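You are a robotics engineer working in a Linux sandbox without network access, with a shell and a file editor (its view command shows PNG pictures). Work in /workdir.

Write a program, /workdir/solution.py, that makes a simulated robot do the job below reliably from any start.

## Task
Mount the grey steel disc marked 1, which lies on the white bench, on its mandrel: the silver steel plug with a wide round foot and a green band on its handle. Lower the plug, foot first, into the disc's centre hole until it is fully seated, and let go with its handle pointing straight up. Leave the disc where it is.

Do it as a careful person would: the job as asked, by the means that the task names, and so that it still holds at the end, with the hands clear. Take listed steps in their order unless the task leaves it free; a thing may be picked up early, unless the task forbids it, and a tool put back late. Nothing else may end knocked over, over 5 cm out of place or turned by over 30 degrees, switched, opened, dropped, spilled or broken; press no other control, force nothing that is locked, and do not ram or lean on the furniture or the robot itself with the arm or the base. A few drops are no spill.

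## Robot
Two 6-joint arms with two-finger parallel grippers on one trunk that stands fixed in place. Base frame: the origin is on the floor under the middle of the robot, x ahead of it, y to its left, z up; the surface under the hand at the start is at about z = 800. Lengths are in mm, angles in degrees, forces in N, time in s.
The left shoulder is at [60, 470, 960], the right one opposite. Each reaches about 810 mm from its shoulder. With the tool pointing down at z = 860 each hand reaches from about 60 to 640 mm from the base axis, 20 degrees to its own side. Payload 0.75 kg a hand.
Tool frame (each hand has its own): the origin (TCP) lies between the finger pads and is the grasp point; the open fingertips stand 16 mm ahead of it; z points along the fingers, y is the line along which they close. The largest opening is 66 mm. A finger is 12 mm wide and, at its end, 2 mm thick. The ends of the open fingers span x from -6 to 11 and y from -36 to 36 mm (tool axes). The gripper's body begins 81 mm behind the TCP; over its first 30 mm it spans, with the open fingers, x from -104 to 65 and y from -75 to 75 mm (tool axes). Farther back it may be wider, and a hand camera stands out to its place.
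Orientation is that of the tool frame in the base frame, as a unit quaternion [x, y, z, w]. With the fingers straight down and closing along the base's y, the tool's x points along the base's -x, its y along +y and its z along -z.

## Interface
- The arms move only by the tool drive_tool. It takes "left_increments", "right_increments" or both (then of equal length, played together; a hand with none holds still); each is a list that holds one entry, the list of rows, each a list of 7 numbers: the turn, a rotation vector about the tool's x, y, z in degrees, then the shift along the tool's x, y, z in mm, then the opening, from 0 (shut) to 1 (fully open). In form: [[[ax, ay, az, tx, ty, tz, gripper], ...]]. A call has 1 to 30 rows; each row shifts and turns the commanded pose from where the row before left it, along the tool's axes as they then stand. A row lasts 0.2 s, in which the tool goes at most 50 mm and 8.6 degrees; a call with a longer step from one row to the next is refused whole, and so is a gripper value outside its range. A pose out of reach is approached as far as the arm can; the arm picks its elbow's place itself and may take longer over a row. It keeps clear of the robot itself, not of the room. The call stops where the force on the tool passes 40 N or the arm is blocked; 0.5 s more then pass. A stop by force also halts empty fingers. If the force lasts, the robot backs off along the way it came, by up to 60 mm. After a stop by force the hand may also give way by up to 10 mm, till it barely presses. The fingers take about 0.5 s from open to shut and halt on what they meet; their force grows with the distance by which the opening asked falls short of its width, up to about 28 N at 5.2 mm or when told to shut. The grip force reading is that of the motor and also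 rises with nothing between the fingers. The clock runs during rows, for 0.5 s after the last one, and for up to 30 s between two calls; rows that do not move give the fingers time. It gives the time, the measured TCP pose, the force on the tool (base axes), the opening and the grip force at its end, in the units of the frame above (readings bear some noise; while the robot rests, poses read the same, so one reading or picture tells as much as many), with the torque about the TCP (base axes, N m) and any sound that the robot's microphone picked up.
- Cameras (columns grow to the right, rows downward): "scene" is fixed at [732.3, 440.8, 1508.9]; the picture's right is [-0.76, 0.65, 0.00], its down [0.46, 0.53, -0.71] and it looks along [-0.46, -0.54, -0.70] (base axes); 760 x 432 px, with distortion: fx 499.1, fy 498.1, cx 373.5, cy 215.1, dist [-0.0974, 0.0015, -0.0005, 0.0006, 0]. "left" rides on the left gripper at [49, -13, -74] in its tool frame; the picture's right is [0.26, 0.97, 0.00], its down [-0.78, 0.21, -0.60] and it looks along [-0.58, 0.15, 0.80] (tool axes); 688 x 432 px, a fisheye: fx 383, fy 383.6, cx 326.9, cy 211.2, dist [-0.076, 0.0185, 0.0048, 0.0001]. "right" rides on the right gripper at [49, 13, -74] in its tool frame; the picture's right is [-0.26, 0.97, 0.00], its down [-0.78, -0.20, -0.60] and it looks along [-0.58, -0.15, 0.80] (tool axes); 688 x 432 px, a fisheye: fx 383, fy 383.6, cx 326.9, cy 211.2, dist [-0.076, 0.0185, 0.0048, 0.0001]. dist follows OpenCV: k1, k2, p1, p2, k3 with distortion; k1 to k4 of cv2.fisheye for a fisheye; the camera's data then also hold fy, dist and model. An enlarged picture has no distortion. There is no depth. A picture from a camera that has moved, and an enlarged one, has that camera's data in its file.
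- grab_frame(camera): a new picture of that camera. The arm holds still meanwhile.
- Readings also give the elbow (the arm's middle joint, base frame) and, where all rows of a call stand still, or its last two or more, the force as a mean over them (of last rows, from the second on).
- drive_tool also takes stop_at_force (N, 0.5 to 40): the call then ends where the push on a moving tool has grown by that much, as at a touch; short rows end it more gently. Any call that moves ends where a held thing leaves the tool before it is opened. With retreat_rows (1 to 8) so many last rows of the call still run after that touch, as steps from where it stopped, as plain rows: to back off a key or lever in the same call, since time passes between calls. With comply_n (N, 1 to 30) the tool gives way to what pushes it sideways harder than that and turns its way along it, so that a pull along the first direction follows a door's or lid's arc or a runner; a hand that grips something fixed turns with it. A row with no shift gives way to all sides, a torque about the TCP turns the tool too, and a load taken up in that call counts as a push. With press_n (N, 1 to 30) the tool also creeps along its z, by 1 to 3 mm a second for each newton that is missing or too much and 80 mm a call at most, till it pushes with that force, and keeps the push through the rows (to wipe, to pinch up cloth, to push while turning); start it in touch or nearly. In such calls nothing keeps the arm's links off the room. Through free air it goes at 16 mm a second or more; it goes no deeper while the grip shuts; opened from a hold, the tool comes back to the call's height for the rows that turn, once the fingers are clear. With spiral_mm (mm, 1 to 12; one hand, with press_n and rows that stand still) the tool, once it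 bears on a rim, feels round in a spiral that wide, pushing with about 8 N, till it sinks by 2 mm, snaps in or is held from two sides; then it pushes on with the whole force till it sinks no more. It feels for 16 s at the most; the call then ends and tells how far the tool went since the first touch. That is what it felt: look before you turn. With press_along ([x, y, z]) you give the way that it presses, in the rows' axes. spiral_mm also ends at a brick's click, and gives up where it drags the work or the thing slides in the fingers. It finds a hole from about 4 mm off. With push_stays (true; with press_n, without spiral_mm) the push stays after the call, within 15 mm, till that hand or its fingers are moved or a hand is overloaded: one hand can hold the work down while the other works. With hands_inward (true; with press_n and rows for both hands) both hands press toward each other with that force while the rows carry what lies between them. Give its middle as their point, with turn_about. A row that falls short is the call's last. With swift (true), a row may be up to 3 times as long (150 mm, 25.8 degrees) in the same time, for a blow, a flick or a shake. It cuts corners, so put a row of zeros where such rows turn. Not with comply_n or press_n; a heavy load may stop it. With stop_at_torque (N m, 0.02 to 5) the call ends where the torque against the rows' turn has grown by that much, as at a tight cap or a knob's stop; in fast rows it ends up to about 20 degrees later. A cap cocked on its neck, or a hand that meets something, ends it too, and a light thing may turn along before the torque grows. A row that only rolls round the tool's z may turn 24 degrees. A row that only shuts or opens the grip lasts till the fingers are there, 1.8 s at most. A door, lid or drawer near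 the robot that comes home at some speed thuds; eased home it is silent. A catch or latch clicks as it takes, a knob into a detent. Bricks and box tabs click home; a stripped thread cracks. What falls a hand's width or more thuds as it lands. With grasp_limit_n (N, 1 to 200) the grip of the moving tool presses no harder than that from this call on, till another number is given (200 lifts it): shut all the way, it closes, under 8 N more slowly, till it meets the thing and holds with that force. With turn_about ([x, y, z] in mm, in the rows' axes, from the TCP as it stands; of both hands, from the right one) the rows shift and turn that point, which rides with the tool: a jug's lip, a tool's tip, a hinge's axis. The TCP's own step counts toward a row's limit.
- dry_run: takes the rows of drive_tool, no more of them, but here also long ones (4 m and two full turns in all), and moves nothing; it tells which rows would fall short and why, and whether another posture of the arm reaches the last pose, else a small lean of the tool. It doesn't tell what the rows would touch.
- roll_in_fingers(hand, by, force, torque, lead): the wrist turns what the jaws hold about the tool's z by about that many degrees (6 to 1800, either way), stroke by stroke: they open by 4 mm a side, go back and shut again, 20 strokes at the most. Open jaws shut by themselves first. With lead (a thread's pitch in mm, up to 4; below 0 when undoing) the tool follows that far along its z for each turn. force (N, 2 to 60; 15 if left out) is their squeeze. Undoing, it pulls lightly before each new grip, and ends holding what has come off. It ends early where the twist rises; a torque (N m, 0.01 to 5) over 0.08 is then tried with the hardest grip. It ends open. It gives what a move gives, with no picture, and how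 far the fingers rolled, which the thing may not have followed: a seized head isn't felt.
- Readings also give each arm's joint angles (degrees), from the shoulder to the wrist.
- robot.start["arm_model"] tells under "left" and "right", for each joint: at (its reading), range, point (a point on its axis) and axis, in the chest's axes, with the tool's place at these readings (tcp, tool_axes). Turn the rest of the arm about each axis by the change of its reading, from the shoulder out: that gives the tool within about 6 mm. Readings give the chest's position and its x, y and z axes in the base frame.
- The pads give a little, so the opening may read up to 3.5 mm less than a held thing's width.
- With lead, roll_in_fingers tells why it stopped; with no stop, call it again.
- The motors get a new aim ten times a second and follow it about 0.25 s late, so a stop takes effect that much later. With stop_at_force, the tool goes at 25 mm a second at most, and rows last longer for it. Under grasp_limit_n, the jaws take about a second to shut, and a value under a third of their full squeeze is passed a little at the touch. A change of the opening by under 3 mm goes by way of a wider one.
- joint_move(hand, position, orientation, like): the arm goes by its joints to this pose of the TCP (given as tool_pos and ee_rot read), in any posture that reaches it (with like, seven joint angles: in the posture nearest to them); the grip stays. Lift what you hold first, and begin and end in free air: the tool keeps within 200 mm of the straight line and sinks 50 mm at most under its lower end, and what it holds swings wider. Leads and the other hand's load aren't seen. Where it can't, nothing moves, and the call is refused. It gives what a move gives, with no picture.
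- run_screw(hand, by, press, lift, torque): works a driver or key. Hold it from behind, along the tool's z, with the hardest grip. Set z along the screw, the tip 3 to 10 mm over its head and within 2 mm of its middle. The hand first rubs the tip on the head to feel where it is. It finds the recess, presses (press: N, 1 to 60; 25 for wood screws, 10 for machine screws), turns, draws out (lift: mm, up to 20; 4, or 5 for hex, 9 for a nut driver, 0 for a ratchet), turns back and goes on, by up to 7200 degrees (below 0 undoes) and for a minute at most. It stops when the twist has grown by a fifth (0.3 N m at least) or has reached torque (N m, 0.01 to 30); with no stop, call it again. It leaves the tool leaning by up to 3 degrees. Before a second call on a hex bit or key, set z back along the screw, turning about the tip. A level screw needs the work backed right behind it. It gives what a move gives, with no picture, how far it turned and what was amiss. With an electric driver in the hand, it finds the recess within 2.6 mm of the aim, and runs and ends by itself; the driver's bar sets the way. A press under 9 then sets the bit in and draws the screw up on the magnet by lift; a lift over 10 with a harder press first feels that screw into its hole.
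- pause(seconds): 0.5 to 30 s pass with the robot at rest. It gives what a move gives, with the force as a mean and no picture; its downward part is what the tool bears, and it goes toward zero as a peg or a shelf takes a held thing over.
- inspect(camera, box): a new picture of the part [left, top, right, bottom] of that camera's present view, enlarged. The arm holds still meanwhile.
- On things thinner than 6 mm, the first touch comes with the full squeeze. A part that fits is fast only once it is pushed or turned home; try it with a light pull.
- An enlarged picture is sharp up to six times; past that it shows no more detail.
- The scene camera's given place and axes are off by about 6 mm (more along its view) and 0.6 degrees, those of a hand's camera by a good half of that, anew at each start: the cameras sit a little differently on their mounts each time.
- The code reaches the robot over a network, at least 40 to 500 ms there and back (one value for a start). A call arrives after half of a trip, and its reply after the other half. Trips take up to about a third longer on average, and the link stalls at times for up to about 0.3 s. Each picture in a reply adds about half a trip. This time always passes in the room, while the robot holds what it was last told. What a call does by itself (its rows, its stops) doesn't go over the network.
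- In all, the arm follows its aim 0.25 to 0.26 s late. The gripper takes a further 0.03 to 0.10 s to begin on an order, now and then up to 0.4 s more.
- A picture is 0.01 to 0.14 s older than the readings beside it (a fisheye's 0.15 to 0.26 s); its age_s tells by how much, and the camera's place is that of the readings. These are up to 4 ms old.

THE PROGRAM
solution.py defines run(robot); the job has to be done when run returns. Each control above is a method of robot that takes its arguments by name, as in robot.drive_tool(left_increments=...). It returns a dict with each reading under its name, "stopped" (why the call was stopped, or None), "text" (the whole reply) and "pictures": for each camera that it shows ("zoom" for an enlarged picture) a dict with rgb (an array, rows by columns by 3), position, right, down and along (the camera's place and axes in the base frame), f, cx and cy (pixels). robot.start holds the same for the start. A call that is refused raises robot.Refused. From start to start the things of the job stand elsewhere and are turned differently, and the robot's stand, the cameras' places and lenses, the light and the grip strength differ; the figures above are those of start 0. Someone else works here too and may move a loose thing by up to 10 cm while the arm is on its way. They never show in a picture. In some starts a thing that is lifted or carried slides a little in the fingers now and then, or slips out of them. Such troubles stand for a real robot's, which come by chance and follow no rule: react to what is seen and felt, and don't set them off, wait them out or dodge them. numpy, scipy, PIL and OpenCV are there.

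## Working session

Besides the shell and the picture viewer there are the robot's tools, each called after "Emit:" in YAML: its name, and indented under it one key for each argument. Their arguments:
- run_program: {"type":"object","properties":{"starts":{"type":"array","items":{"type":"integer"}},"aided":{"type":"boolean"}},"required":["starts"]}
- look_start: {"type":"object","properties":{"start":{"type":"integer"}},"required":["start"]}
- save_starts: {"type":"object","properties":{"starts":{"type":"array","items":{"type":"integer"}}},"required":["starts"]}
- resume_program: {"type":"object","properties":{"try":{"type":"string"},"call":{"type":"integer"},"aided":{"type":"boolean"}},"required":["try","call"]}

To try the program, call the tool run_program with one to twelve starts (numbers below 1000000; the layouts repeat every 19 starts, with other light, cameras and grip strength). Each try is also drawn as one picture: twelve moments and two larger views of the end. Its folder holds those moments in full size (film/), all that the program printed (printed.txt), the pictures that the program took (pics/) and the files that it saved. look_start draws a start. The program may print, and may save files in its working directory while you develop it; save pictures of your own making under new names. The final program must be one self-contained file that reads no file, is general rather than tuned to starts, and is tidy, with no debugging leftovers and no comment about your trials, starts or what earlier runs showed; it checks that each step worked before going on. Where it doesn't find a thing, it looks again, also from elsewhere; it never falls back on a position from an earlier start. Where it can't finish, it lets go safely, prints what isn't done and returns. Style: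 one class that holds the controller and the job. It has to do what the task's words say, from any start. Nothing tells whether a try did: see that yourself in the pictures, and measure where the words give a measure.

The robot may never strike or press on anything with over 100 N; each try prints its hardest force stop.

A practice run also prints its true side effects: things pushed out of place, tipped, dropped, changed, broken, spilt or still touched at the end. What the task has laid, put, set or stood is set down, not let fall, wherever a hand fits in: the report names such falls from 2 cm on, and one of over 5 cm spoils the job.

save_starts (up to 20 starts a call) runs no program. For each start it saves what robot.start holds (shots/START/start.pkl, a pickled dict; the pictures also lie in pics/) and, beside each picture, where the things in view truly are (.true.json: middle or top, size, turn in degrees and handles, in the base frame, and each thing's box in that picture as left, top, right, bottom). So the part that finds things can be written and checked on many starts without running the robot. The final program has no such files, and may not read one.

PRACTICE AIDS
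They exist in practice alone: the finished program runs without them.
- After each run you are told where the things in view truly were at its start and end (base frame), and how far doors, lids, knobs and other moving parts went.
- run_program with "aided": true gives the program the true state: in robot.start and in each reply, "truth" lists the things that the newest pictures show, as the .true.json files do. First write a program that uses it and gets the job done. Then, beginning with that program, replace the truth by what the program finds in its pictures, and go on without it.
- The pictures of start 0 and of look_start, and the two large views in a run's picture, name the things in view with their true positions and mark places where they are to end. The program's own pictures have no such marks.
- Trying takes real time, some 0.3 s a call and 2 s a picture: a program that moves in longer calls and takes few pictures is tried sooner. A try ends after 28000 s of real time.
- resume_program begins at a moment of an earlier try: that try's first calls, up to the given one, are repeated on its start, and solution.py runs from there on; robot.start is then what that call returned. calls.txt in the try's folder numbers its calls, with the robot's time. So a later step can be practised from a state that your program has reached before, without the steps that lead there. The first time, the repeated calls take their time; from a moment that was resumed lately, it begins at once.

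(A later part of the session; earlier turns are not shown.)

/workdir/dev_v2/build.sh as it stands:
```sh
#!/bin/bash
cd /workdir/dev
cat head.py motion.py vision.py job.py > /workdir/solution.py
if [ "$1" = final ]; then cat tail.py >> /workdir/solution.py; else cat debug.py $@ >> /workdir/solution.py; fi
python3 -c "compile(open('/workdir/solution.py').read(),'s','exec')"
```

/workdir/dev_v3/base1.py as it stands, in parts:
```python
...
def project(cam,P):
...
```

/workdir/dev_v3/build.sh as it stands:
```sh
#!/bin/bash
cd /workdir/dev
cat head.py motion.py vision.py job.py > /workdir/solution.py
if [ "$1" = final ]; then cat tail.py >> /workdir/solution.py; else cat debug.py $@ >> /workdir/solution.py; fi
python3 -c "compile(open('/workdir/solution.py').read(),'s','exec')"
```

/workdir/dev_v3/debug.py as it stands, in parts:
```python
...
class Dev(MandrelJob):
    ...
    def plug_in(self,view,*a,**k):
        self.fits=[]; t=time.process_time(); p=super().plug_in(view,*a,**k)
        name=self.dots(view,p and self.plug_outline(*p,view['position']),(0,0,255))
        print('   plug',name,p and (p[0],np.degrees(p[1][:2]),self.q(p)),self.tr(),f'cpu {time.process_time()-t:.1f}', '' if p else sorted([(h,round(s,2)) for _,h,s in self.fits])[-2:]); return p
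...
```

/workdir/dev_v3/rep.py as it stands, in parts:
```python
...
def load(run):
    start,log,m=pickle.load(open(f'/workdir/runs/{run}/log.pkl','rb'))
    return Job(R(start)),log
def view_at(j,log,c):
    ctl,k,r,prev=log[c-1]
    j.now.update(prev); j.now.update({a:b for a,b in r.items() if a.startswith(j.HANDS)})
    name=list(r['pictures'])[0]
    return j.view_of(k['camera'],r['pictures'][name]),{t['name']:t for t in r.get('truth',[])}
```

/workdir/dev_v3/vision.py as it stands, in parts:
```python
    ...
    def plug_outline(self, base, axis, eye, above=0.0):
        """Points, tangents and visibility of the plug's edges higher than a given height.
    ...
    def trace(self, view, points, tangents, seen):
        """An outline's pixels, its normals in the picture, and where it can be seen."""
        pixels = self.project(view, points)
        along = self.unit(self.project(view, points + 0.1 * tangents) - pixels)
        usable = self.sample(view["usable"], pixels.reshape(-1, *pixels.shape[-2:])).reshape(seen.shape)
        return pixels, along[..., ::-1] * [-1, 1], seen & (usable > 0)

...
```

```bash
cd /workdir; cat dev/vision.py
```

```text
    # ---------------------------------------------------------------- geometry

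    @staticmethod
    def unit(v):
        return v / np.maximum(np.linalg.norm(v, axis=-1, keepdims=True), 1e-9)

    @staticmethod
    def angle(a, b):
        return np.degrees(np.arctan2(np.linalg.norm(np.cross(a, b), axis=-1), np.sum(a * b, -1)))

    @staticmethod
    def rotation(vector):
        return Rotation.from_rotvec(vector, degrees=True).as_matrix()

    def swing(self, a, b):
        """The smallest rotation that takes the direction a to b."""
        return self.rotation(self.unit(np.cross(a, b)) * self.angle(a, b))

    def across(self, axis):
        """Two unit vectors square to the axis and to each other."""
        first = self.unit(np.cross(np.eye(3)[np.argmin(np.abs(axis))], axis))
        return first, np.cross(axis, first)

    def cone(self, axis, half_angle, step):
        """Evenly spread directions within half_angle of the axis."""
        count = int(4 * np.pi * np.sin(np.radians(half_angle) / 2) ** 2 / np.radians(step) ** 2) + 1
        k = np.arange(count)[:, None]
        high = 1 - (1 - np.cos(np.radians(half_angle))) * k / count
        around = k * np.pi * (3 - np.sqrt(5))
        first, second = self.across(axis)
        return high * axis + np.sqrt(1 - high ** 2) * (np.cos(around) * first + np.sin(around) * second)

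    # ---------------------------------------------------------------- cameras

    @staticmethod
    def distort(view, x, y, z):
        """Picture coordinates, in focal lengths, of points given in the camera's axes."""
        if view.get("model") == "fisheye":
            radius = np.hypot(x, y) + 1e-9
            off = np.arctan2(radius, z)
            scale = off * np.polyval([*view["dist"][3::-1], 1], off * off) / radius
            return x * scale, y * scale
        a, b = x / np.maximum(z, 1e-6), y / np.maximum(z, 1e-6)
        if view.get("dist") is None:
            return a, b
        k1, k2, p1, p2, k3 = view["dist"]
        rr = np.minimum(a * a + b * b, 1.5)
        scale = 1 + rr * (k1 + rr * (k2 + rr * k3))
        return (a * scale + 2 * p1 * a * b + p2 * (rr + 2 * a * a),
                b * scale + 2 * p2 * a * b + p1 * (rr + 2 * b * b))

    def project(self, view, points):
        local = (points - view["position"]) @ view["axes"]
        a, b = self.distort(view, local[..., 0], local[..., 1], local[..., 2])
        return np.stack([view["cx"] + view["f"] * a, view["cy"] + view.get("fy", view["f"]) * b], -1)

    def rays(self, view, pixels):
        wanted = (pixels - [view["cx"], view["cy"]]) / [view["f"], view.get("fy", view["f"])]
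        guess = wanted.copy()
        for _ in range(20):
            radius = np.linalg.norm(guess, axis=-1, keepdims=True) + 1e-9
            if view.get("model") == "fisheye":
                local = np.concatenate([guess * np.sin(radius) / radius, np.cos(radius)], -1)
            else:
                local = np.concatenate([guess, np.ones_like(radius)], -1)
            guess += wanted - np.stack(self.distort(view, *np.moveaxis(local, -1, 0)), -1)
        return self.unit(local @ view["axes"].T)

    def make_view(self, picture, position, axes, fingers=()):
        """A picture with its camera's pose, its usable part and its sharp edges.

        An edge is kept as strength times (cos, sin) of twice its normal's angle, so that it
        counts for a model edge of the same direction and against one that crosses it.
        """
        view = dict(picture, position=position, axes=axes)
        rgb = picture["rgb"].astype(np.float32)
        usable = np.zeros(rgb.shape[:2], np.uint8)
        usable[3:-3, 3:-3] = 1
        for corners in fingers:
            pixels = np.clip(self.project(view, corners), -5000, 5000)
            cv2.fillConvexPoly(usable, cv2.convexHull(np.round(pixels).astype(np.int32)), 0)
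        fine = cv2.GaussianBlur(rgb, (0, 0), 1.1)
        broad = cv2.GaussianBlur(rgb, (0, 0), 3.5)
        gx, gy, bx, by = (cv2.Sobel(image, cv2.CV_32F, dx, 1 - dx) / 8
                          for image in (fine, broad) for dx in (1, 0))
        size = np.sqrt((gx * gx + gy * gy).mean(2)) + 1e-6
        sharp = np.clip((gx * (gx - bx) + gy * (gy - by)).mean(2) / size, 0, size)
        strength = sharp / (sharp + max(0.8, 3.0 * np.median(size)))
        doubled = np.dstack([(gx * gx - gy * gy).mean(2), (2 * gx * gy).mean(2)]) / size[..., None] ** 2
        view.update(image=fine, usable=usable, edges=doubled * (strength * usable)[..., None])
        return view

    @staticmethod
    def sample(image, pixels):
        """The image's values at an array of pixels with two leading axes; zero outside."""
        pixels = np.clip(pixels, -9, 9000).astype(np.float32)
        return cv2.remap(image, pixels[..., 0], pixels[..., 1], cv2.INTER_LINEAR)

    # ---------------------------------------------------------------- outlines

    def behind_plug(self, points, eye, base, axis, margin):
        """Which points the plug, grown by the margin, hides from the eye."""
        start, way = points - base, eye - points
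        start_h, way_h = np.sum(start * axis, -1), np.sum(way * axis, -1)
        a = np.sum(way * way, -1) - way_h ** 2 + 1e-9
        b = np.sum(start * way, -1) - start_h * way_h
        c = np.sum(start * start, -1) - start_h ** 2
        way_h = np.where(np.abs(way_h) < 1e-6, 1e-6, way_h)
        hidden = False
        for low, high, radius in (self.FOOT, self.HANDLE):
            root = np.sqrt(np.maximum(b * b - a * (c - (radius + margin) ** 2), 0))
            ends = (low - margin - start_h) / way_h, (high + margin - start_h) / way_h
            enters = np.maximum(np.maximum((-b - root) / a, np.minimum(*ends)), 0)
            hidden = hidden | (enters < np.minimum((-b + root) / a, np.maximum(*ends)))
        return hidden

    def plug_outline(self, base, axis, eye, above=0.0):
        """Points, tangents and visibility of the plug's edges higher than a given height.

        base and axis may hold many poses, one a row.
        """
        table = [(height, radius, around, 0)
                 for height, radius, count in ((self.FOOT[0], self.FOOT[2], 36),
                                               (self.FOOT[1], self.FOOT[2], 72),
                                               (self.HANDLE[0], self.HANDLE[2], 16),
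                                               (self.BAND[0], self.BAND[2], 40),
                                               (self.BAND[1], self.BAND[2], 40))
                 for around in np.linspace(-np.pi, np.pi, count, endpoint=False)]
        table += [(height, radius, 0, side)
                  for (low, high, radius), count in ((self.FOOT, 6), (self.BAND, 4),
                                                     ((self.HANDLE[0], self.BAND[0], self.HANDLE[2]), 20))
                  for height in np.linspace(low + 1.5, high - 1.5, count) for side in (-1, 1)]
        height, radius, around, side = np.array([row for row in table if row[0] > above]).T[..., None]
        base, axis = base[..., None, :], axis[..., None, :]
        front = eye - base
        front = front - axis * np.sum(front * axis, -1, keepdims=True)
        distance = np.linalg.norm(front, axis=-1, keepdims=True) + 1e-6
        front = front / distance
        left = np.cross(axis, front)
        around = around + side * np.arccos(np.minimum(radius / distance, 1))
        points = base + height * axis + radius * (np.cos(around) * front + np.sin(around) * left)
        tangents = np.where(side == 0, np.cos(around) * left - np.sin(around) * front, axis)
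        seen = ~self.behind_plug(points, eye, base, axis, -0.15)
        on_band = (side == 0) & (radius == self.BAND[2])
        return points, tangents, seen & (~on_band | (np.cos(around) * distance > radius))[..., 0]

    def disc_outline(self, base, axis, eye, plug=None):
        """Points, tangents and visibility of the two edges of the disc's upper face."""
        around = np.concatenate([np.linspace(0, 2 * np.pi, n, endpoint=False) for n in (200, 80)])[:, None]
        radius = np.repeat([self.DISC_RADIUS, self.MOUTH_RADIUS], (200, 80))[:, None]
        first, second = self.across(axis)
        outward = np.cos(around) * first + np.sin(around) * second
        points = base + self.DISC_HEIGHT * axis + radius * outward
        seen = np.ones(len(points), bool) if plug is None else ~self.behind_plug(points, eye, *plug, 1.5)
        return points, np.cross(axis, outward), seen

    # ---------------------------------------------------------------- fitting

    def trace(self, view, points, tangents, seen):
        """An outline's pixels, its normals in the picture, and where it can be seen."""
        pixels = self.project(view, points)
        along = self.unit(self.project(view, points + 0.1 * tangents) - pixels)
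        usable = self.sample(view["usable"], pixels.reshape(-1, *pixels.shape[-2:])).reshape(seen.shape)
        return pixels, along[..., ::-1] * [-1, 1], seen & (usable > 0)

    def response(self, edges, pixels, normals):
        found = self.sample(edges, pixels)
        nx, ny = normals[..., 0], normals[..., 1]
        return found[..., 0] * (nx * nx - ny * ny) + found[..., 1] * 2 * nx * ny

    def fit(self, view, outline, pose, reach, spread, pivot=0.0):
        """Draws a pose onto the picture's edges, looking up to reach mm to either side.

        spread tells how far the given pose is trusted: across its axis, along it, and in tilt
        about the point that lies pivot mm up the axis. Returns the pose and the number and
        share of its visible outline points that lie on an edge.
        """
        first, second = self.across(pose[1])
        centre = pose[0] + pivot * pose[1]
        shifts = np.array([first, second, pose[1]])
        prior = np.diag(1 / np.array([spread[0], spread[0], spread[1], spread[2], spread[2]]) ** 2)
        per_mm = view["f"] / np.linalg.norm(centre - view["position"])
        state, hits, share = np.zeros(5), 0, 0.0

        def placed():
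            axis = self.rotation(state[3:] @ shifts[:2]) @ pose[1]
            return centre + state[:3] @ shifts - pivot * axis, axis

        for window in [*np.geomspace(max(reach * per_mm, 2.5), 2.5, 8), 2.5, 2.5]:
            points, tangents, seen = outline(*placed(), view["position"])
            pixels, normals, seen = self.trace(view, points, tangents, seen)
            if seen.sum() < 12:
                return pose, 0, 0.0
            points, pixels, normals = points[seen], pixels[seen], normals[seen]
            offsets = np.linspace(-window, window, 2 * int(3 * window) + 1)
            line = pixels[:, None] + offsets[:, None] * normals[:, None]
            found = cv2.blur(self.response(view["edges"], line, normals[:, None]), (3, 1))
            peaks = (found[:, 1:-1] >= found[:, 2:]) & (found[:, 1:-1] > found[:, :-2])
            merit = peaks * found[:, 1:-1] * np.exp(-1.5 * (offsets[1:-1] / window) ** 2)
            best, rows = merit.argmax(1) + 1, np.arange(len(pixels))
            low, top, high = (found[rows, best + k] for k in (-1, 0, 1))
            finer = np.clip(0.5 * (high - low) / np.maximum(2 * top - low - high, 1e-6), -0.5, 0.5)
            gaps = offsets[best] + finer * (offsets[1] - offsets[0])
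            trust = np.where(merit.max(1) > 0, np.clip(top, 0, 1), 0)
            arms = points - centre - state[:3] @ shifts
            motions = [*shifts, *(np.radians(np.cross(turn, arms)) for turn in shifts[:2])]
            slopes = np.array([np.sum((self.project(view, points + 0.05 * motion) - pixels) * normals, 1)
                               for motion in motions]).T / 0.05
            step, tolerance = np.zeros(5), max(0.35 * window, 0.7)
            for _ in range(4):
                weights = trust / (1 + ((gaps - slopes @ step) / tolerance) ** 2) ** 2 / tolerance ** 2
                step = np.linalg.solve(slopes.T @ (slopes * weights[:, None]) + prior,
                                       slopes.T @ (gaps * weights) - prior @ state)
            state += step
            hits = int(np.sum((trust > 0.2) & (np.abs(gaps) < max(1.0, 0.3 * per_mm))))
            share = hits / len(pixels)
        return placed(), hits, share

    # ---------------------------------------------------------------- the plug in a picture

    def green_patches(self, view):
        """The rays through each patch that is as green as the band, largest patch first."""
        red, green, blue = np.moveaxis(view["rgb"].astype(np.float32), -1, 0)
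        excess = cv2.GaussianBlur((green - np.maximum(red, blue)) / (green + 25), (0, 0), 0.7)
        count, labels, stats, _ = cv2.connectedComponentsWithStats(
            cv2.morphologyEx(np.uint8(excess > 0.05), cv2.MORPH_CLOSE, np.ones((3, 3))))
        patches = []
        for label in 1 + np.argsort(-stats[1:, cv2.CC_STAT_AREA])[:8]:
            rows, columns = np.nonzero(labels == label)
            if len(rows) >= 6 and excess[rows, columns].max() > 0.11:
                pixels = np.column_stack([columns, rows])[::1 + len(rows) // 600]
                patches.append(self.rays(view, pixels.astype(float)))
        return patches

    def plug_at_patch(self, view, rays, axes, blur, above=0.0):
        """The plug whose band is this patch and whose axis is about one of the given ones."""
        eye, sight = view["position"], self.unit(rays.mean(0))
        axes = axes[np.abs(axes @ sight) < np.cos(np.radians(8))]
        if not len(axes):
            return None, 0, 0.0
        sideways = self.unit(np.cross(axes, sight))
        low, high = np.percentile(rays @ sideways.T, [0.5, 99.5], axis=0)[..., None]
        distance = 2 * self.BAND[2] / np.maximum(high - low, 1e-3)
        front = np.cross(axes, sideways)
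        middles = eye + distance * self.unit(sight + sideways * (low + high) / 2)
        inward = np.pi / 4 * self.BAND[2] * front
        middles -= inward - sight * (inward @ sight)[:, None]
        bases = middles - self.BAND_MIDDLE * axes

        def outline(base, axis, eye):
            return self.plug_outline(base, axis, eye, above)

        pixels, normals, seen = self.trace(view, *outline(bases, axes, eye))
        edges = cv2.GaussianBlur(view["edges"], (0, 0), blur * view["f"] / np.median(distance))
        scores = np.sum(self.response(edges, pixels, normals) * seen, 1)
        fits = []
        while len(fits) < 4 and np.isfinite(scores.max()):
            k = scores.argmax()
            slack = 4 + 0.03 * distance[k, 0]
            fits.append(self.fit(view, outline, (bases[k], axes[k]), 3 * blur, (slack, slack, 6),
                                 self.BAND_MIDDLE))
            scores[self.angle(axes, axes[k]) < 3 * blur] = -np.inf
        return max(fits, key=lambda found: found[1] * found[2])

    # ---------------------------------------------------------------- the disc in a picture

    def rings(self, view, xs, ys, height):
        """Places where a disc with its underside at this height may lie, likeliest first."""
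        cell, rim = 2.0, self.DISC_RADIUS + 8
        gx, gy = np.meshgrid(np.arange(xs[0] - rim, xs[1] + rim, cell), np.arange(ys[0] - rim, ys[1] + rim, cell))
        level = np.dstack([gx, gy, np.full_like(gx, height + self.DISC_HEIGHT)])
        pixels = self.project(view, level)
        grey = cv2.GaussianBlur(np.log(self.sample(view["image"], pixels).mean(2) + 20), (0, 0), 1.0)
        usable = cv2.erode(self.sample(view["usable"], pixels), np.ones((5, 5)))
        slope = (cv2.Sobel(grey, cv2.CV_32F, 1, 0) + 1j * cv2.Sobel(grey, cv2.CV_32F, 0, 1)) * usable
        doubled = slope ** 2 / (np.abs(slope) ** 2 + 0.15 ** 2)
        steps = np.arange(-int(rim / cell), int(rim / cell) + 1) * cell
        offset = steps + 1j * steps[:, None]
        kernel = sum(weight * np.exp(-0.5 * ((np.abs(offset) - radius) / 2.5) ** 2) / radius
                     for radius, weight in ((self.DISC_RADIUS, 0.08), (self.MOUTH_RADIUS, 0.03)))
        kernel = kernel * np.exp(2j * np.angle(offset))
        scores = sum(cv2.filter2D(np.float32(part(doubled)), -1, np.float32(part(kernel)),
                                  borderType=cv2.BORDER_CONSTANT) for part in (np.real, np.imag))
        scores[(gx < xs[0]) | (gx > xs[1]) | (gy < ys[0]) | (gy > ys[1])] = 0
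        places = []
        while len(places) < 4 and scores.max() > 0.1:
            k = np.unravel_index(scores.argmax(), scores.shape)
            places.append(np.array([gx[k], gy[k], height]))
            scores[np.hypot(gx - gx[k], gy - gy[k]) < 60] = 0
        return places

    def polar(self, view, disc, radii, count):
        """The disc's top unrolled: one row for each radius, count columns around."""
        first, second = self.across(disc[1])
        around = np.linspace(0, -2 * np.pi, count, endpoint=False)[:, None]
        outward = np.cos(around) * first + np.sin(around) * second
        pixels = self.project(view, disc[0] + self.DISC_HEIGHT * disc[1] + radii[:, None, None] * outward)
        return self.sample(view["image"], pixels), self.sample(view["usable"], pixels) > 0
```

```bash
cd /workdir; dev/build.sh final; wc -l solution.py; cat dev/brief.py; cat dev/rep.py; ls runs
```

```text
1064 solution.py
import sys,re,numpy as np
for run in sys.argv[1:]:
    L=open(f'/workdir/runs/{run}/dbg.txt').read().splitlines()
    F=[(np.linalg.norm(eval(m.group(1))),l.split()[0]) for l in L for m in [re.search(r'F(\[[^\]]*\])',l)] if m]
    print('==',run,'maxF',[(round(a),b) for a,b in sorted(F)[-3:]])
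    s=''
    for l in L:
        if l.startswith('      REL'): s+=' '+re.sub(r'\s+',' ',l[9:]).replace('[ ','[').replace('] [','|')
        elif ' mv ' in l: s+=' T' if l.endswith('T') else ' .'
        elif ' grip ' in l: s+=' G'+l.split()[3]
        elif l[:1]!=' ': s+='\n  '+l[:40]
    print(s)
import pickle,sys,numpy as np,cv2
from scipy.spatial.transform import Rotation
src=''.join(open(f'/workdir/dev/{n}.py').read() for n in ('head','motion','vision','job'))
ns={}; exec(src,ns); Job=ns['MandrelJob']
np.set_printoptions(precision=1,suppress=True,linewidth=200)
class R:
    def __init__(s,start): s.start=start
def load(run):
    start,log,m=pickle.load(open(f'/workdir/runs/{run}/log.pkl','rb'))
    return Job(R(start)),log
def view_at(j,log,c):
    ctl,k,r,prev=log[c-1]
    j.now.update(prev); j.now.update({a:b for a,b in r.items() if a.startswith(j.HANDS)})
    name=list(r['pictures'])[0]
    return j.view_of(k['camera'],r['pictures'][name]),{t['name']:t for t in r.get('truth',[])}
002_start1
003_start1
004_start2
005_start2
005_start6
006_start1
007_start1
008_start2
009_start2
010_start2
011_start0
011_start1
011_start2
011_start4
012_start4
013_start0
013_start10
013_start15
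013_start4
013_start5
013_start6
014_start11
014_start12
014_start13
014_start14
014_start16
014_start17
014_start18
014_start3
014_start7
014_start8
014_start9
```

Emit:
run_program:
  starts: [20,21]

```text
start 20: the program ran to its end; ended at 73 s after 39 calls; force stops 0; side effects: none; picture: runs/015_start20/film.png
truly, at the start (base frame, mm): bore plug middle [407.0, 35.0, 857.0], turned -158.0 degrees; bore of disc one top [452.0, 293.0, 800.0], turned -141.0 degrees; steel disc middle [452.0, 293.0, 809.0], turned -108.0 degrees
truly, at the end (base frame, mm): bore plug middle [452.0, 293.0, 857.0], turned -130.0 degrees; bore of disc one top [452.0, 293.0, 800.0], turned -141.0 degrees; steel disc middle [452.0, 293.0, 809.0], turned -108.0 degrees; lot card middle [380.0, -580.0, 800.0]; ink pad middle [500.0, -590.0, 808.0], turned 0.0 degrees; demagnetiser switch middle [609.0, -561.0, 839.0], turned to 8.0 degrees (shut 8.0, open -8.0); lot card middle [380.0, -740.0, 801.0]
truly, parts that move: demagnetiser switch turns from 8 (shut) to -8 (open) degrees: 8 at the start, 8 to 8 on the way, 8 at the end
The foot is 0.4 mm above the bottom, 0.3 mm off centre, leaning 0.3 degrees.
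Done: the plug is seated in the disc marked 1.

start 21: the program ran to its end; ended at 83 s after 56 calls; force stops 0; side effects: none; picture: runs/015_start21/film.png
truly, at the start (base frame, mm): bore plug middle [387.0, 9.0, 857.0], turned -124.0 degrees; bore of disc one top [558.0, 245.0, 800.0], turned -115.0 degrees; steel disc middle [558.0, 245.0, 809.0], turned -82.0 degrees
truly, at the end (base frame, mm): bore plug middle [558.0, 245.0, 857.0], turned -92.0 degrees; bore of disc one top [558.0, 245.0, 800.0], turned -115.0 degrees; lot card middle [330.0, -630.0, 800.0]; steel disc middle [558.0, 245.0, 809.0], turned -82.0 degrees; ink pad middle [450.0, -640.0, 808.0], turned 0.0 degrees
truly, parts that move: demagnetiser switch turns from 8 (shut) to -8 (open) degrees: 8 at the start, 8 to 8 on the way, 8 at the end
The foot is 0.7 mm above the bottom, 0.7 mm off centre, leaning 0.4 degrees.
Done: the plug is seated in the disc marked 1.
```

```bash
cd /workdir; python3 dev/brief.py 013_start0 013_start4 013_start5 013_start6 013_start10 013_start15 014_start3 014_start7 014_start8 014_start9 014_start11 014_start12 014_start13 014_start14 014_start16 014_start17 014_start18 2>&1 | cut -c1-1200
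```

```text
== 013_start0 maxF [(22, 'c20'), (23, 'c22'), (25, 'c37')]
 . .
  PICK right 25 (50.0,) (array([526.9, -80 . . . G0.0
  HANDOVER T T T T G1.0 .
  PICK left 23.732360424546325 (62.0,) (ar . . . . G0.0
  SEAT . . .  [-2. -7.1 32.9|-0.3 -0.3] .  [-2. 2.1 22.4|0. -0.] .  [1.1 1.5 23.2|0.3 -0.2] T  [-1.1 0.3 9.4|-0.4 0. ] T  [-0.8 0.2 0.6|-0.4 0.1] G1.0 . .  [-0.5 0.2 0.6|0.3 -0.2]
  The foot is 0.6 mm above the bottom, 0.6 .
  Done: the plug is seated in the disc mar
== 013_start4 maxF [(24, 'c64'), (24, 'c65'), (26, 'c57')]
 . .
  PICK right 34.89337987488385 (62.0,) (ar . . . G0.0
  HANDOVER . . . T G1.0 .
  Trouble: the plug has slid in the finger .
  PICK right 34.89337987488385 (62.0,) (ar . . . . G0.0
  HANDOVER . . . T G1.0 .
  PICK left 20.0 (62.0,) (array([357.2,  2 . . . . G0.0
  SEAT . . . .  [10.5 -3. 25. |0.5 0.5] . .  [-0. -0. 23.9|-0.1 0.1] T  [-0.4 0.3 8.2|0. 0.] T  [-0.4 0.2 0.7|0.1 -0. ] G1.0 . .  [-0.4 0.1 0.5|0.2 -0.2]
  The foot is 0.5 mm above the bottom, 0.4 .
  Done: the plug is seated in the disc mar
== 013_start5 maxF [(24, 'c47'), (25, 'c39'), (25, 'c18')]
 . .
  PICK right 40 (50.0,) (array([ 603.4, -1 . . . G0.0
  HANDOVER T T T T G1.0 .
  PICK left 41.80177724844725 (62.0,) (arr . . . . G0.0
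  SEAT . .  [-2.9 -13.3 33.5|-0.2 0.1] . .  [-1. -0.5 22.8|-0.1 0.1] T  [-1.1 -0.5 18.1|1.1 -0.8] .  [-1.2 0.2 22.4|0.1 0.4] T  [-1.1 -0.2 9.4|-0.2 -0.2] T  [-1.1 -0.2 0.6|-0. -0.1] G1.0 . .  [-0.5 0.3 0.6|0.3 -0.2]
  The foot is 0.6 mm above the bottom, 0.6 .
  Done: the plug is seated in the disc mar
== 013_start6 maxF [(34, 'c51'), (35, 'c50'), (39, 'c49')]
 . .
  PICK left 60 (50.0,) (array([585. ,   1. . . . . . G0.0
  HANDOVER T T T T G1.0 .
  PICK left 24.938365053675714 (62.0,) (ar . . . G0.0
  SEAT . . .  [4.4 -7.8 30.9|0.1 -0.4] . .  [-1. 0.9 22. |-0. -0.1] T  [0.1 0.6 17.7|1. -1.5] . . .  [0.4 0.1 12.4|-2. 2.7] T  [-0.2 0.2 1.6|0.3 -0.8] T  [0.1 0.2 0.7|0.5 -0.4] G1.0 . .  [-0.9 0.4 0.8|0.4 -0.2]
  The foot is 0.8 mm above the bottom, 1.0 .
  Done: the plug is seated in the disc mar
== 013_start10 maxF [(25, 'c56'), (25, 'c67'), (26, 'c47')]
 . .
  PICK right 30.97293926702043 (62.0,) (ar . . . G0.0
  HANDOVER . . . T G1.0 .
  PICK left 42.0 (62.0,) (array([353.5,  1 . . . . G0.0
  SEAT . . . .  [5.9 0.1 31.7|0.1 0.4] .  [-0.6 1.4 23.8|-0. 0.1] T  [-0.2 0.7 18.3|1.2 -1.6] . .  [0.3 -0. 24.2|0.1 0.5] T  [1.3 0.7 19.6|1.1 -2. ] .  [0.3 1.2 24.3|0.5 0.1] T  [0. 1.1 18.4|1.4 -2.3] . .  [-0.8 1.6 23.8|1.1 -1. ] .  [1.1 1.4 23.7|-0.2 -0.1] T  [0.4 0.6 18.6|1.3 -1.2] .  [-0.7 -0.1 23.4|0.1 -0.2] T  [-1.4 1. 9.1|-0.1 0.4] T  [-2. 1.6 0.8|0.4 -0.4] G1.0 . .  [-0.4 0.3 0.4|0.3 -0.2]
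  The foot is 0.4 mm above the bottom, 0.5 .
  Done: the plug is seated in the disc mar
== 013_start15 maxF [(23, 'c20'), (24, 'c34'), (26, 'c18')]
 . .
  PICK left 45 (50.0,) (array([581.3,  50. . . . G0.0
  HANDOVER T T T G1.0 .
  PICK left 21.819279722168087 (62.0,) (ar . . . G0.0
  SEAT . . .  [0.7 3.4 30.6|0.1 0.1] . .  [-0.4 0. 22.6|0.1 -0.2] T  [-0.3 0.3 17.5|0.4 -0.1] .  [-0.9 1.4 22.6|0.5 -0.2] T  [-0.4 0.3 10. |0.2 -0.1] T  [-0.3 0.3 0.7|-0.1 -0.1] G1.0 . .  [-0.5 0.2 0.4|0.3 -0.2]
  The foot is 0.4 mm above the bottom, 0.5 .
  Done: the plug is seated in the disc mar
== 014_start3 maxF [(20, 'c42'), (21, 'c21'), (23, 'c23')]
 . .
  PICK right 25 (50.0,) (array([442.7, -33 . . . . G0.0
  HANDOVER T T T G1.0 .
  PICK left 24.998448812520827 (62.0,) (ar . . . . G0.0
  SEAT . . . .  [6.8 -10.4 32.8|-0.2 -0.4] . .  [-1.3 0.1 23.8|-0.1 0.1] T  [-0.4 -0.2 12.2|-0.2 -0.4] T  [-0.2 -0.3 2.4|-0.3 -0. ] T  [-0.2 -0.4 0.7|0.8 -0.8] G1.0 . .  [-0.4 0.1 0.3|0.2 -0.2]
  The foot is 0.3 mm above the bottom, 0.4 .
  Done: the plug is seated in the disc mar
== 014_start7 maxF [(23, 'c20'), (23, 'c45'), (24, 'c43')]
 . .
  PICK right 35 (50.0,) (array([575.4, -79 . . . . G0.0
  HANDOVER T T T T T G1.0 .
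  PICK left 20.743766606253313 (62.0,) (ar . . . . G0.0
  SEAT . . .  [-6.7 35.3 31.5|-0.1 -0. ] . .  [3.8 0.8 30.9|-0.3 0. ] .  [-1. 1.1 23.3|-0.1 -0.2] T  [-0.2 0.2 9.4|-0.4 0.1] T  [-0.1 0.1 0.8|-0.1 0.1] G1.0 . .  [0.4 -0.4 -2.3|1.7 -1.4]
  The foot is -2.3 mm above the bottom, 0. .
  Done: the plug is seated in the disc mar
== 014_start8 maxF [(32, 'c65'), (33, 'c63'), (40, 'c64')]
 . .
  PICK right 36.94422985957715 (62.0,) (ar . . . . G0.0
  HANDOVER . . . T G1.0 .
  PICK left 22.76300845015353 (62.0,) (arr . . . . G0.0
  SEAT . . .  [-3.4 -9.8 33. |-0. -0.2] . .  [-0. 1. 23.3|0. -0.1] T  [2. 0.3 18.7|-0.9 -0.4] . .  [1.5 0.1 22.7|-1.2 1. ] .  [-0.4 0.1 22.9|-0.3 0.1] T  [-0. 0.2 17.9|1.4 -1. ] .  [0.3 -0.4 23.9|-0.1 0.4] T  [0.2 0.3 17.6|0.5 -0.4] .  [0.9 -0.7 23. |0. -0.1] T  [-0. 0.3 17.1|0.1 0.1] . . .  [0.1 0.1 11.5|-1.2 1.8] T  [-0.1 0.3 0.7|0.4 -0.3] G1.0 . .  [-0.7 0.5 0.7|0.3 -0.2]
  The foot is 0.7 mm above the bottom, 0.9 .
  Done: the plug is seated in the disc mar
== 014_start9 maxF [(26, 'c42'), (26, 'c102'), (28, 'c88')]
 . .
  PICK right 25 (50.0,) (array([502.6, -89 . . . G0.0
  HANDOVER T T T T G1.0 .
  PICK left 38.86494651180246 (62.0,) (arr . . . . G0.0
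  SEAT . . .  [10.8 12.2 26.2|0.1 -0. ] .  [-1.5 0.2 23.4|0.3 0. ] T  [-0.8 1.1 13.8|1.7 -1.7] T  [-0.8 1.2 12.7|3. -3.] G1.0 . .  [-1.4 0.9 13.1|3.5 -3.2]
  The foot is 13.1 mm above the bottom, 1.
  PICK left 38.4116191444335 (62.0,) (arra . . . G0.0
  SEAT  [-0.5 0.4 12.4|3.3 -2.8] T  [-0.4 0.3 12.2|3. -2.8] G1.0 . .  [-1.2 0.7 12.8|3.4 -2.7]
  The foot is 12.8 mm above the bottom, 1.
  PICK left 37.74773780852715 (62.0,) (arr . . . G0.0
  SEAT  [-0.4 0.4 12.3|2.9 -3.2] T  [-0.3 0.1 12.1|3.3 -1.8] G1.0 . .  [-1.2 0.6 12.6|3.6 -1.8]
  The foot is 12.6 mm above the bottom, 1.
  PICK left 37.46023987996668 (62.0,) (arr . . . G0.0
  SEAT  [-0.4 0. 12. |3.6 -1.5] T  [-0.2 0. 11.9|2.5 -2. ] G1.0 . .  [-1. 0.6 12.2|2.6 -1.8]
  The foot is 12.2 mm above the bottom, 1.
  PICK left 37.296563753095406 (62.0,) (ar . . . G0.0
  SEAT  [-0. 0. 11.8|2. -2.7] T  [0.1 -0.2 6.7|0.2 0.6] T  [0.3 0.1 1.6|-0.2 0.2] T  [0.2 -0. 0.7|0.2 -0.3] G1.0 . .  [-0.4 0.2 0.3|0.4 -0.3]
  The foot is 0.3 mm above the bottom, 0.4 .
  Done: the plug is seated in the disc mar
== 014_start11 maxF [(21, 'c22'), (26, 'c37'), (26, 'c18')]
 . .
  PICK right 30 (50.0,) (array([560.6, -99 . . . G0.0
  HANDOVER T T T T G1.0 .
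  PICK left 22.427773088893 (62.0,) (array . . . . G0.0
  SEAT . . . .  [2.7 5.1 32.7|0.1 0.1] . .  [-1.6 0.8 23.4|0.1 -0. ] T  [-0.2 0.1 10. |-0.1 0.2] T  [-0.1 0.2 0.8|-0. 0.1] G1.0 . .  [-0.5 0.3 0.7|0.3 -0.3]
  The foot is 0.7 mm above the bottom, 0.6 .
  Done: the plug is seated in the disc mar
== 014_start12 maxF [(19, 'c46'), (22, 'c53'), (23, 'c51')]
 . .
  PICK right 30.935308904343703 (62.0,) (a . . . G0.0
  HANDOVER . . T G1.0 .
  PICK left 22.146964270598218 (62.0,) (ar . . . . G0.0
  SEAT . . . T G1.0 .
  Trouble: the plug has slid in the finger
  PICK left 25.07109589273941 (62.0,) (arr . . . . G0.0
  SEAT . . .  [-0.8 4.8 29.5|0.2 -0. ] .  [-0.3 1.1 24.1|-0.1 -0. ] T  [0. 0.6 8.5|-0.4 0.6] T  [0.1 0.6 0.7|0. 0.2] G1.0 . .  [0.3 -0.2 -3. |2.1 -1.6]
  The foot is -3.0 mm above the bottom, 0. .
  Done: the plug is seated in the disc mar
== 014_start13 maxF [(30, 'c37'), (31, 'c34'), (35, 'c33')]
 . .
  PICK right 29.60674215284276 (62.0,) (ar . . . G0.0
  HANDOVER . . T G1.0 .
  PICK left 20.67697958854195 (62.0,) (arr . . . . G0.0
  SEAT . .
  Trouble: stopped in row 5 (left hand): t
  SEAT . . .  [2. 2.9 29.2|0.1 -0. ] . . .  [-1. 0.5 22.3|-0.1 -0. ] T  [0. 0.4 17.8|1. -0.7] .  [0.6 -0.5 23.4|0. -0.] T  [0.7 0.1 18.4|0.9 -1.1] .  [0.4 0.4 22.1|0.1 -0.1] T  [0. 0.2 9.1|0. -0.2] T  [0.1 0.2 0.7|0.2 0. ] G1.0 . .  [-0.5 0.2 0.5|0.4 -0.2]
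  The foot is 0.5 mm above the bottom, 0.5 .
  Done: the plug is seated in the disc mar
== 014_start14 maxF [(24, 'c41'), (26, 'c24'), (26, 'c39')]
 . .
  PICK right 20 (50.0,) (array([ 504.6, -1 . . . G0.0
  HANDOVER T T T T T G1.0 .
  PICK left 22.934450055472237 (62.0,) (ar . . . . G0.0
  SEAT . . .  [-17.1 6.4 33.2|-0.3 0.1] . .  [-0.5 0. 23.9|-0.2 0.1] T  [-2.8 1.5 17. |5.6 -3.1] . .  [-1.5 1. 23.4|-0.5 0.9] T  [-0.1 0.7 19. |3. -2.] . .  [-0.1 2.6 23.7|-1.3 -0.9] . .  [0. 0.3 22.8|-0.2 -0.1] T  [0.1 0.8 18.6|2. -1.6] .  [-0.8 1.3 23. |0.5 -0.3] T  [-0.8 1.1 12.7|1.6 -1.4] T  [-0.8 1.1 11.7|3.2 -1.3] G1.0 . .  [1.2 -1.4 15.7|7.7 -3. ]
  The foot is 15.6 mm above the bottom, 1.
  PICK left 20.0 (62.0,) (array([447.8, 20 . . . G0.0
  SEAT  [-0.4 0.3 11.8|3. -1.3] T  [-0.3 0.3 11.4|2.4 -1.3] G1.0 . .  [-0.6 0.2 11.3|2.8 -1.5]
  The foot is 11.3 mm above the bottom, 0.
  PICK left 20.0 (62.0,) (array([448.2, 20 . . . . G0.0
  SEAT  [-0.3 0.1 11.4|2.6 -1.1] T  [-0.2 0.1 11.1|1.8 -1.3] G1.0 . .  [-0.5 0.3 10.9|2.1 -1.5]
  The foot is 10.9 mm above the bottom, 0.
  PICK left 20.0 (62.0,) (array([447.8, 20 . . . G0.0
  SEAT  [-0.3 -0. 10.6|2.2 0.3] T  [0.1 0.1 4. |-1.2 0.1] T  [-0.2 0.1 0.9|0.2 -0.5] G1.0 . .  [-0.3 0.1 0.5|0.1 -0.1]
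  The foot is 0.5 mm above the bottom, 0.3 .
  Done: the plug is seated in the disc mar
== 014_start16 maxF [(19, 'c35'), (19, 'c39'), (21, 'c18')]
 . .
  PICK right 20 (50.0,) (array([ 540.9, -1 . . . G0.0
  HANDOVER T T T T G1.0 .
  PICK left 42.0 (62.0,) (array([365.4,  1 . . . . G0.0
  SEAT . . .  [10.6 7.6 33.3|-0.1 0.4] .  [-1.6 1.9 22.6|-0.2 -0. ] T  [-0.2 0.6 8.5|0.3 0.4] T  [0.3 0.3 0.6|-0.1 0. ] G1.0 . .  [-0.4 0.3 0.6|0.3 -0.2]
  The foot is 0.6 mm above the bottom, 0.5 .
  Done: the plug is seated in the disc mar
== 014_start17 maxF [(23, 'c55'), (23, 'c18'), (23, 'c53')]
 . .
  PICK right 25 (50.0,) (array([488.8, -50 . . . G0.0
  HANDOVER T T T G1.0 .
  PICK left 31.445670979370686 (62.0,) (ar . . . . . G0.0
  SEAT . . . T G1.0 .
  Trouble: the plug has slid in the finger
  PICK left 31.555702325425223 (62.0,) (ar . . . . G0.0
  SEAT . . .  [7.2 4.4 31.7|0.2 -0.1] .  [-1.6 1.6 22.3|-0.1 0.1] T  [0.1 0.5 8.7|-0. 0.] T  [0.2 0.3 0.7|0.1 -0. ] G1.0 . .  [0.4 -0.3 -2.5|1.7 -1.6]
  The foot is -2.5 mm above the bottom, 0. .
  Done: the plug is seated in the disc mar
== 014_start18 maxF [(23, 'c22'), (25, 'c56'), (26, 'c20')]
 . .
  PICK right 35 (50.0,) (array([539.6, -43 . . . . G0.0
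  HANDOVER T T T T G1.0 .
  PICK left 22.99561825940303 (62.0,) (arr . . . . G0.0
  SEAT . . . T G1.0 .
  Trouble: the plug has slid in the finger
  PICK left 24.802282948795916 (62.0,) (ar . . . . . G0.0
  SEAT . . .  [-8.8 -4.1 27.8|-0.1 0.4] . .  [-0.8 0.6 22.8|0.1 0. ] T  [-0.4 0.1 9.4|0. -0.1] T  [-0.4 0. 0.7|-0.1 -0.2] G1.0 . .  [-0.4 0.2 0.5|0.2 -0.3]
  The foot is 0.5 mm above the bottom, 0.4 .
  Done: the plug is seated in the disc mar
```

```bash
cd /workdir; grep -n "PICK left" -A32 runs/014_start13/dbg.txt | cut -c1-230
```

```text
27:PICK left 20.67697958854195 (62.0,) (array([349.4,  11.4, 798.3]), array([-0., -0.,  1.]))
28- c25 t=37.8 mv r [ 299.9 -390.  1069.9] d=420 err [ 1.5 -0.4  0.1] [-0.2  0.   0.1] lead [-0.1 -1.3  0.3  0.   0.  -0.1] q3,5=109,92 F[9.3, 6.2, 4.7] w66.1 
29- c26 t=40.9 mv l [291.7 102.8 980. ] d=302 err [ 0.8 -0.5  1.6] [ 0.  -0.1 -0.1] lead [ 0.1 -0.2 -0.5  0.  -0.4 -0.2] q3,5=104,52 F[-3.4, 8.2, -0.3] w66.0 
30-   plug v09_c27.jpg (array([356. ,  -6. , 795.7]), array([-0. , -0.6]), '150/0.81') bore=[348.0, -7.0, 857.0]/0 stee=[427.0, 159.0, 809.0]/0 cpu 0.2 
31- c28 t=43.9 mv l [340.   17.8 941.5] d=106 err [ 0.1 -1.3 -0.3] [-0.2 -0.   0.2] lead [ 0.1 -0.4 -0.6 -0.1  0.3 -0. ] q3,5=83,53 F[-9.6, 15.6, -2.6] w66.0 
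32-   plug v10_c29.jpg (array([352.3,  -9.4, 799.1]), array([-0.1,  0.2]), '151/0.83') bore=[348.0, -7.0, 857.0]/0 stee=[427.0, 159.0, 809.0]/0 cpu 0.3 
33- c30 t=47.4 mv l [352.1  -9.  862. ] d=85 err [-0.4  1.1 -1.2] [ 0.2 -0.   0.1] lead [ 0.1 -0.3 -0.8  0.2 -0.1 -0.4] q3,5=81,44 F[-8.2, 15.7, 2.2] w66.0 
34-   plug v11_c31.jpg (array([350.3,  -9.2, 799.9]), array([-0. ,  0.1]), '159/0.92') bore=[348.0, -7.0, 857.0]/0 stee=[427.0, 159.0, 809.0]/0 cpu 0.3 
35- c32 grip left 0.0 23.4 33.1 [351.2 -10.2 861.4] twist [ 0.2 -0.1 -0.1] 4.4
36-SEAT
37- c33 t=52.3 mv l [351.2 -10.2 892.4] d=31 err [ -2.5   3.9 -24.1] [ 2.   1.2 -0. ] lead [-0.1 -6.6 -1.4 -0.   0.1  0. ] q3,5=79,49 F[11.4, -19.7, -26.4] w23.4 
38- c34 t=54.6 mv l [351.2 -10.2 892.4] d=25 err [ -1.6   3.5 -20.8] [ 2.1  1.1 -0.1] lead [-0.  -6.4 -1.   0.2 -0.4 -0. ] q3,5=78,49 F[9.3, -14.3, -25.6] w23.4 
39-   STOP drive_tool stopped in row 5 (left hand): the force on the tool passed its limit at 40 N (the readings [[-0.5, 1.2, -1.8], [5.2, 2.3, 4.0]] bore=[349.0, -2.0, 868.0]/2 stee=[427.0, 159.0, 809.0]/0
40-Trouble: stopped in row 5 (left hand): the force on the tool passed its limit at 40 N (the readings are from after the stop); the commanded pose is now the measured one.
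41-SEAT
42- c37 t=59.2 mv l [348.4  -5.1 892.4] d=20 err [0.  0.1 1.5] [ 0.  -0.  -0.1] lead [-0.  -4.2 -0.1 -0.1 -0.6  0.1] q3,5=80,48 F[14.6, -23.7, -10.6] w23.4 
43-   plug v12_c38.jpg (array([351. ,  -2.4, 832.4]), array([-0.2,  0. ]), '135/0.92') bore=[348.0, 0.0, 890.0]/0 stee=[427.0, 159.0, 809.0]/0 cpu 0.1 
44-      hold [22.4  3.3 57.3] [-20.    0.1]
45- c39 t=62.7 mv l [389.5  75.3 892.5] d=90 err [-0.6  0.1  0.5] [0.  0.1 0. ] lead [-0.2 -3.8 -0.2  0.  -0.5 -0.3] q3,5=93,43 F[14.5, -18.0, -10.7] w23.3 
46-   plug v13_c40.jpg (array([390.7,  78.5, 830.3]), array([ 0.2, -0. ]), '130/0.88') bore=[388.0, 80.0, 888.0]/0 stee=[427.0, 159.0, 809.0]/0 cpu 0.1 
47-      hold [23.   3.4 58.4] [-20.1   0.2]
48- c41 t=66.2 mv l [430.5 155.3 893.7] d=90 err [ 0.3  1.7 -0.2] [ 0.1 -0.1 -0. ] lead [-0.1 -3.5 -0.4  0.  -0.2 -0.2] q3,5=100,40 F[10.5, -10.2, -13.0] w23.3 
49-   plug v14_c42.jpg (array([432.5, 160.6, 828.7]), array([-0.1,  0. ]), '130/0.87') bore=[429.0, 161.0, 886.0]/0 stee=[427.0, 159.0, 809.0]/0 cpu 0.1 
50-      hold [23.7  3.5 60.4] [-20.1   0.3]
51-   plug v15_c43.jpg (array([432.5, 160.7, 828.7]), array([-0., -0.]), '107/0.86') bore=[429.0, 161.0, 886.0]/0 stee=[427.0, 159.0, 809.0]/0 cpu 0.1 
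52-      hold [23.7  3.6 60.3] [-20.1   0.2]
53-   disc v15_c43.jpg [(array([430.7, 157.7, 799.5]), array([-0.2, -0. ]), '96/0.93')] 
54-      REL [ 2.   2.9 29.2] [ 0.1 -0. ]
55- c44 t=68.6 mv l [428.2 154.5 887.8] d=7 err [ 0.8 -0.6  3.3] [-0.3 -0.4 -0. ] lead [ 0.1 -0.8 -0.3 -0.1 -0.3  0.2] q3,5=101,39 F[2.0, -1.8, 0.7] w23.3 
56- c45 t=69.9 mv l [428.2 154.5 887.8] d=3 err [ 0.7 -0.3  2.7] [-0.1 -0.3 -0. ] lead [-0.  -0.7 -0.5  0.1 -0.3 -0.1] q3,5=101,39 F[1.2, 0.0, 0.2] w23.3 
57- c46 t=71.1 mv l [428.2 154.5 887.8] d=3 err [-0.6  0.5 -0.4] [-0.   0.  -0.1] lead [ 0.  -0.8 -0.5  0.  -0.2 -0.1] q3,5=101,39 F[0.8, -0.9, -0.9] w23.3 
58-   plug v16_c47.jpg (array([429.4, 158.1, 822.2]), array([-0.,  0.]), '106/0.85') bore=[426.0, 159.0, 879.0]/0 stee=[427.0, 159.0, 809.0]/0 cpu 0.1 
59-      hold [23.5  3.3 60.8] [-20.1   0.2]
```

```bash
cd /workdir; for s in 7 12 17; do tail -8 runs/014_start$s/dbg.txt | cut -c1-250; done; ls runs/014_start12/*.jpg | tail -2; ls runs/014_start7/*.jpg | tail -1;  ls runs/014_start17/*.jpg | tail -1
```

```text
 c60 t=94.8 mv l [399.  130.7 980. ] d=118 err [ 1.4 -0.6  0.2] [-0.1 -0.1  0.3] lead [-0.2 -2.5 -0.7  0.   0.  -0. ] q3,5=95,52 F[-0.9, -0.3, -10.6] w65.9 
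 c61 t=97.1 mv l [305.6 224.  960. ] d=135 err [ 1.1  0.6 -0.6] [-0.1 -0.2  0. ] lead [-0.  -1.8 -0.1  0.1  0.4 -0. ] q3,5=122,50 F[9.7, -10.3, -1.5] w65.9 
   plug v27_c62.jpg (array([404.1, 136.3, 797.7]), array([ 1.5, -1.3]), '126/0.80') bore=[395.0, 137.0, 857.0]/0 stee=[395.0, 137.0, 809.0]/0 cpu 0.1 
   disc v27_c62.jpg [(array([403.8, 136.7, 800.1]), array([-0.2,  0.1]), '185/0.93')] 
      REL [ 0.4 -0.4 -2.3] [ 1.7 -1.4]
The foot is -2.3 mm above the bottom, 0.5 mm off centre, leaning 2.1 degrees.
 c63 t=100.4 mv l [ 299.7  390.  1070.1] d=199 err [ 2.   0.  -0.9] [ 0.1  0.2 -0.4] lead [-0.1 -1.9 -0.5 -0.   0.1  0.2] q3,5=109,90 F[1.5, -2.0, -9.8] w65.9 
Done: the plug is seated in the disc marked 1.
 c65 t=98.0 mv l [418.2 172.4 980. ] d=117 err [ 0.6 -1.7  1.3] [ 0.  -0.  -0.3] lead [ 0.  -2.2 -0.4  0.1 -0.3 -0.1] q3,5=99,50 F[-1.3, 0.6, -9.5] w66.0 
 c66 t=100.3 mv l [318.3 256.1 960. ] d=134 err [0.6 1.1 0.6] [0.1 0.1 0.2] lead [ 0.3 -1.5  0.3 -0.1 -0.2  0.3] q3,5=122,54 F[11.9, -8.4, -1.1] w66.0 
   plug v26_c67.jpg (array([419.2, 171.4, 798.5]), array([ 1.8, -1.3]), '119/0.75') bore=[414.0, 180.0, 857.0]/0 stee=[414.0, 180.0, 809.0]/0 cpu 0.1 
   disc v26_c67.jpg [(array([418.9, 171.6, 801.4]), array([-0.3,  0.4]), '179/0.93')] 
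      REL [ 0.3 -0.2 -3. ] [ 2.1 -1.6]
The foot is -3.0 mm above the bottom, 0.4 mm off centre, leaning 2.7 degrees.
 c68 t=103.4 mv l [ 299.9  390.2 1070. ] d=173 err [ 0.1  0.2 -1.8] [ 0.2  0.3 -0.2] lead [-0.1 -1.3 -0.7 -0.1  0.1 -0. ] q3,5=109,92 F[-0.5, 0.6, -9.3] w66.0 
Done: the plug is seated in the disc marked 1.
 c67 t=125.2 mv l [374.5 131.1 980. ] d=119 err [ 1.2 -0.3 -0.4] [-0.1 -0.1 -0.2] lead [ 0.1 -2.2 -0.6 -0.4  0.3  0.8] q3,5=108,36 F[-0.3, -1.7, -9.7] w65.7 
 c68 t=127.7 mv l [285.8 226.3 960. ] d=133 err [ 0.5 -2.5 -0.7] [-0.3  0.1 -0.1] lead [-0.2 -2.   0.3 -0.3  0.3 -0.1] q3,5=123,52 F[8.2, -10.4, -1.9] w65.7 
   plug v27_c69.jpg (array([383.3, 136.9, 798.3]), array([ 1. , -2.2]), '126/0.80') bore=[382.0, 134.0, 857.0]/0 stee=[382.0, 134.0, 809.0]/0 cpu 0.1 
   disc v27_c69.jpg [(array([382.9, 137.2, 800.8]), array([-0.7, -0.6]), '192/0.93')] 
      REL [ 0.4 -0.3 -2.5] [ 1.7 -1.6]
The foot is -2.5 mm above the bottom, 0.5 mm off centre, leaning 2.3 degrees.
 c70 t=131.7 mv l [ 300.   390.  1070.1] d=200 err [-1.2 -0.4 -1.2] [ 0.2 -0.4 -0.1] lead [-0.6  0.3 -1.1  0.2  0.5 -0.5] q3,5=109,91 F[-8.8, 2.1, -8.9] w65.7 
Done: the plug is seated in the disc marked 1.
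runs/014_start12/v25_c63.jpg
runs/014_start12/v26_c67.jpg
runs/014_start7/v27_c62.jpg
runs/014_start17/v27_c69.jpg
```

View /workdir/runs/014_start12/v26_c67.jpg

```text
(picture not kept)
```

```bash
cd /workdir/dev; cat > /tmp/z.py <<'E'
from rep import *
import sys
ims=[]
for run,c in (('014_start12',67),('014_start7',62),('014_start11',None)):
    j,log=load(run)
    if c is None: c=[i+1 for i,l in enumerate(log) if l[0]=='inspect'][-1]
    v,t=view_at(j,log,c)
    p=j.plug_in(v,above=19)
    mid=j.project(v,p[0]+20*p[1]).astype(int)
    im=v['rgb'][mid[1]-60:mid[1]+60,mid[0]-60:mid[0]+60,::-1]
    im=cv2.resize(im,None,fx=4,fy=4,interpolation=cv2.INTER_CUBIC); raw=im.copy()
    u,n,s=j.trace(v,*j.plug_outline(*p,v['position'],19))
    for x in u[s]: cv2.circle(im,tuple(np.round((x-mid+60.5)*4-0.5).astype(int)),1,(0,0,255),-1)
    ims.append(np.vstack([raw,im]))
cv2.imwrite('/tmp/z.png',np.hstack(ims))
E
PYTHONPATH=. python3 /tmp/z.py
```

```text
Traceback (most recent call last):
  File "/tmp/z.py", line 1, in <module>
    from rep import *
  File "/workdir/dev/rep.py", line 1, in <module>
    import pickle,sys,numpy as np,cv2
ModuleNotFoundError: No module named 'cv2'
```

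View /tmp/z.png

```text
The path /tmp/z.png does not exist. Please provide a valid path.
```

```bash
cd /workdir/dev; echo "PP=$PYTHONPATH"; cp /tmp/z.py z.py; python3 z.py
```

```text
(no output)
```

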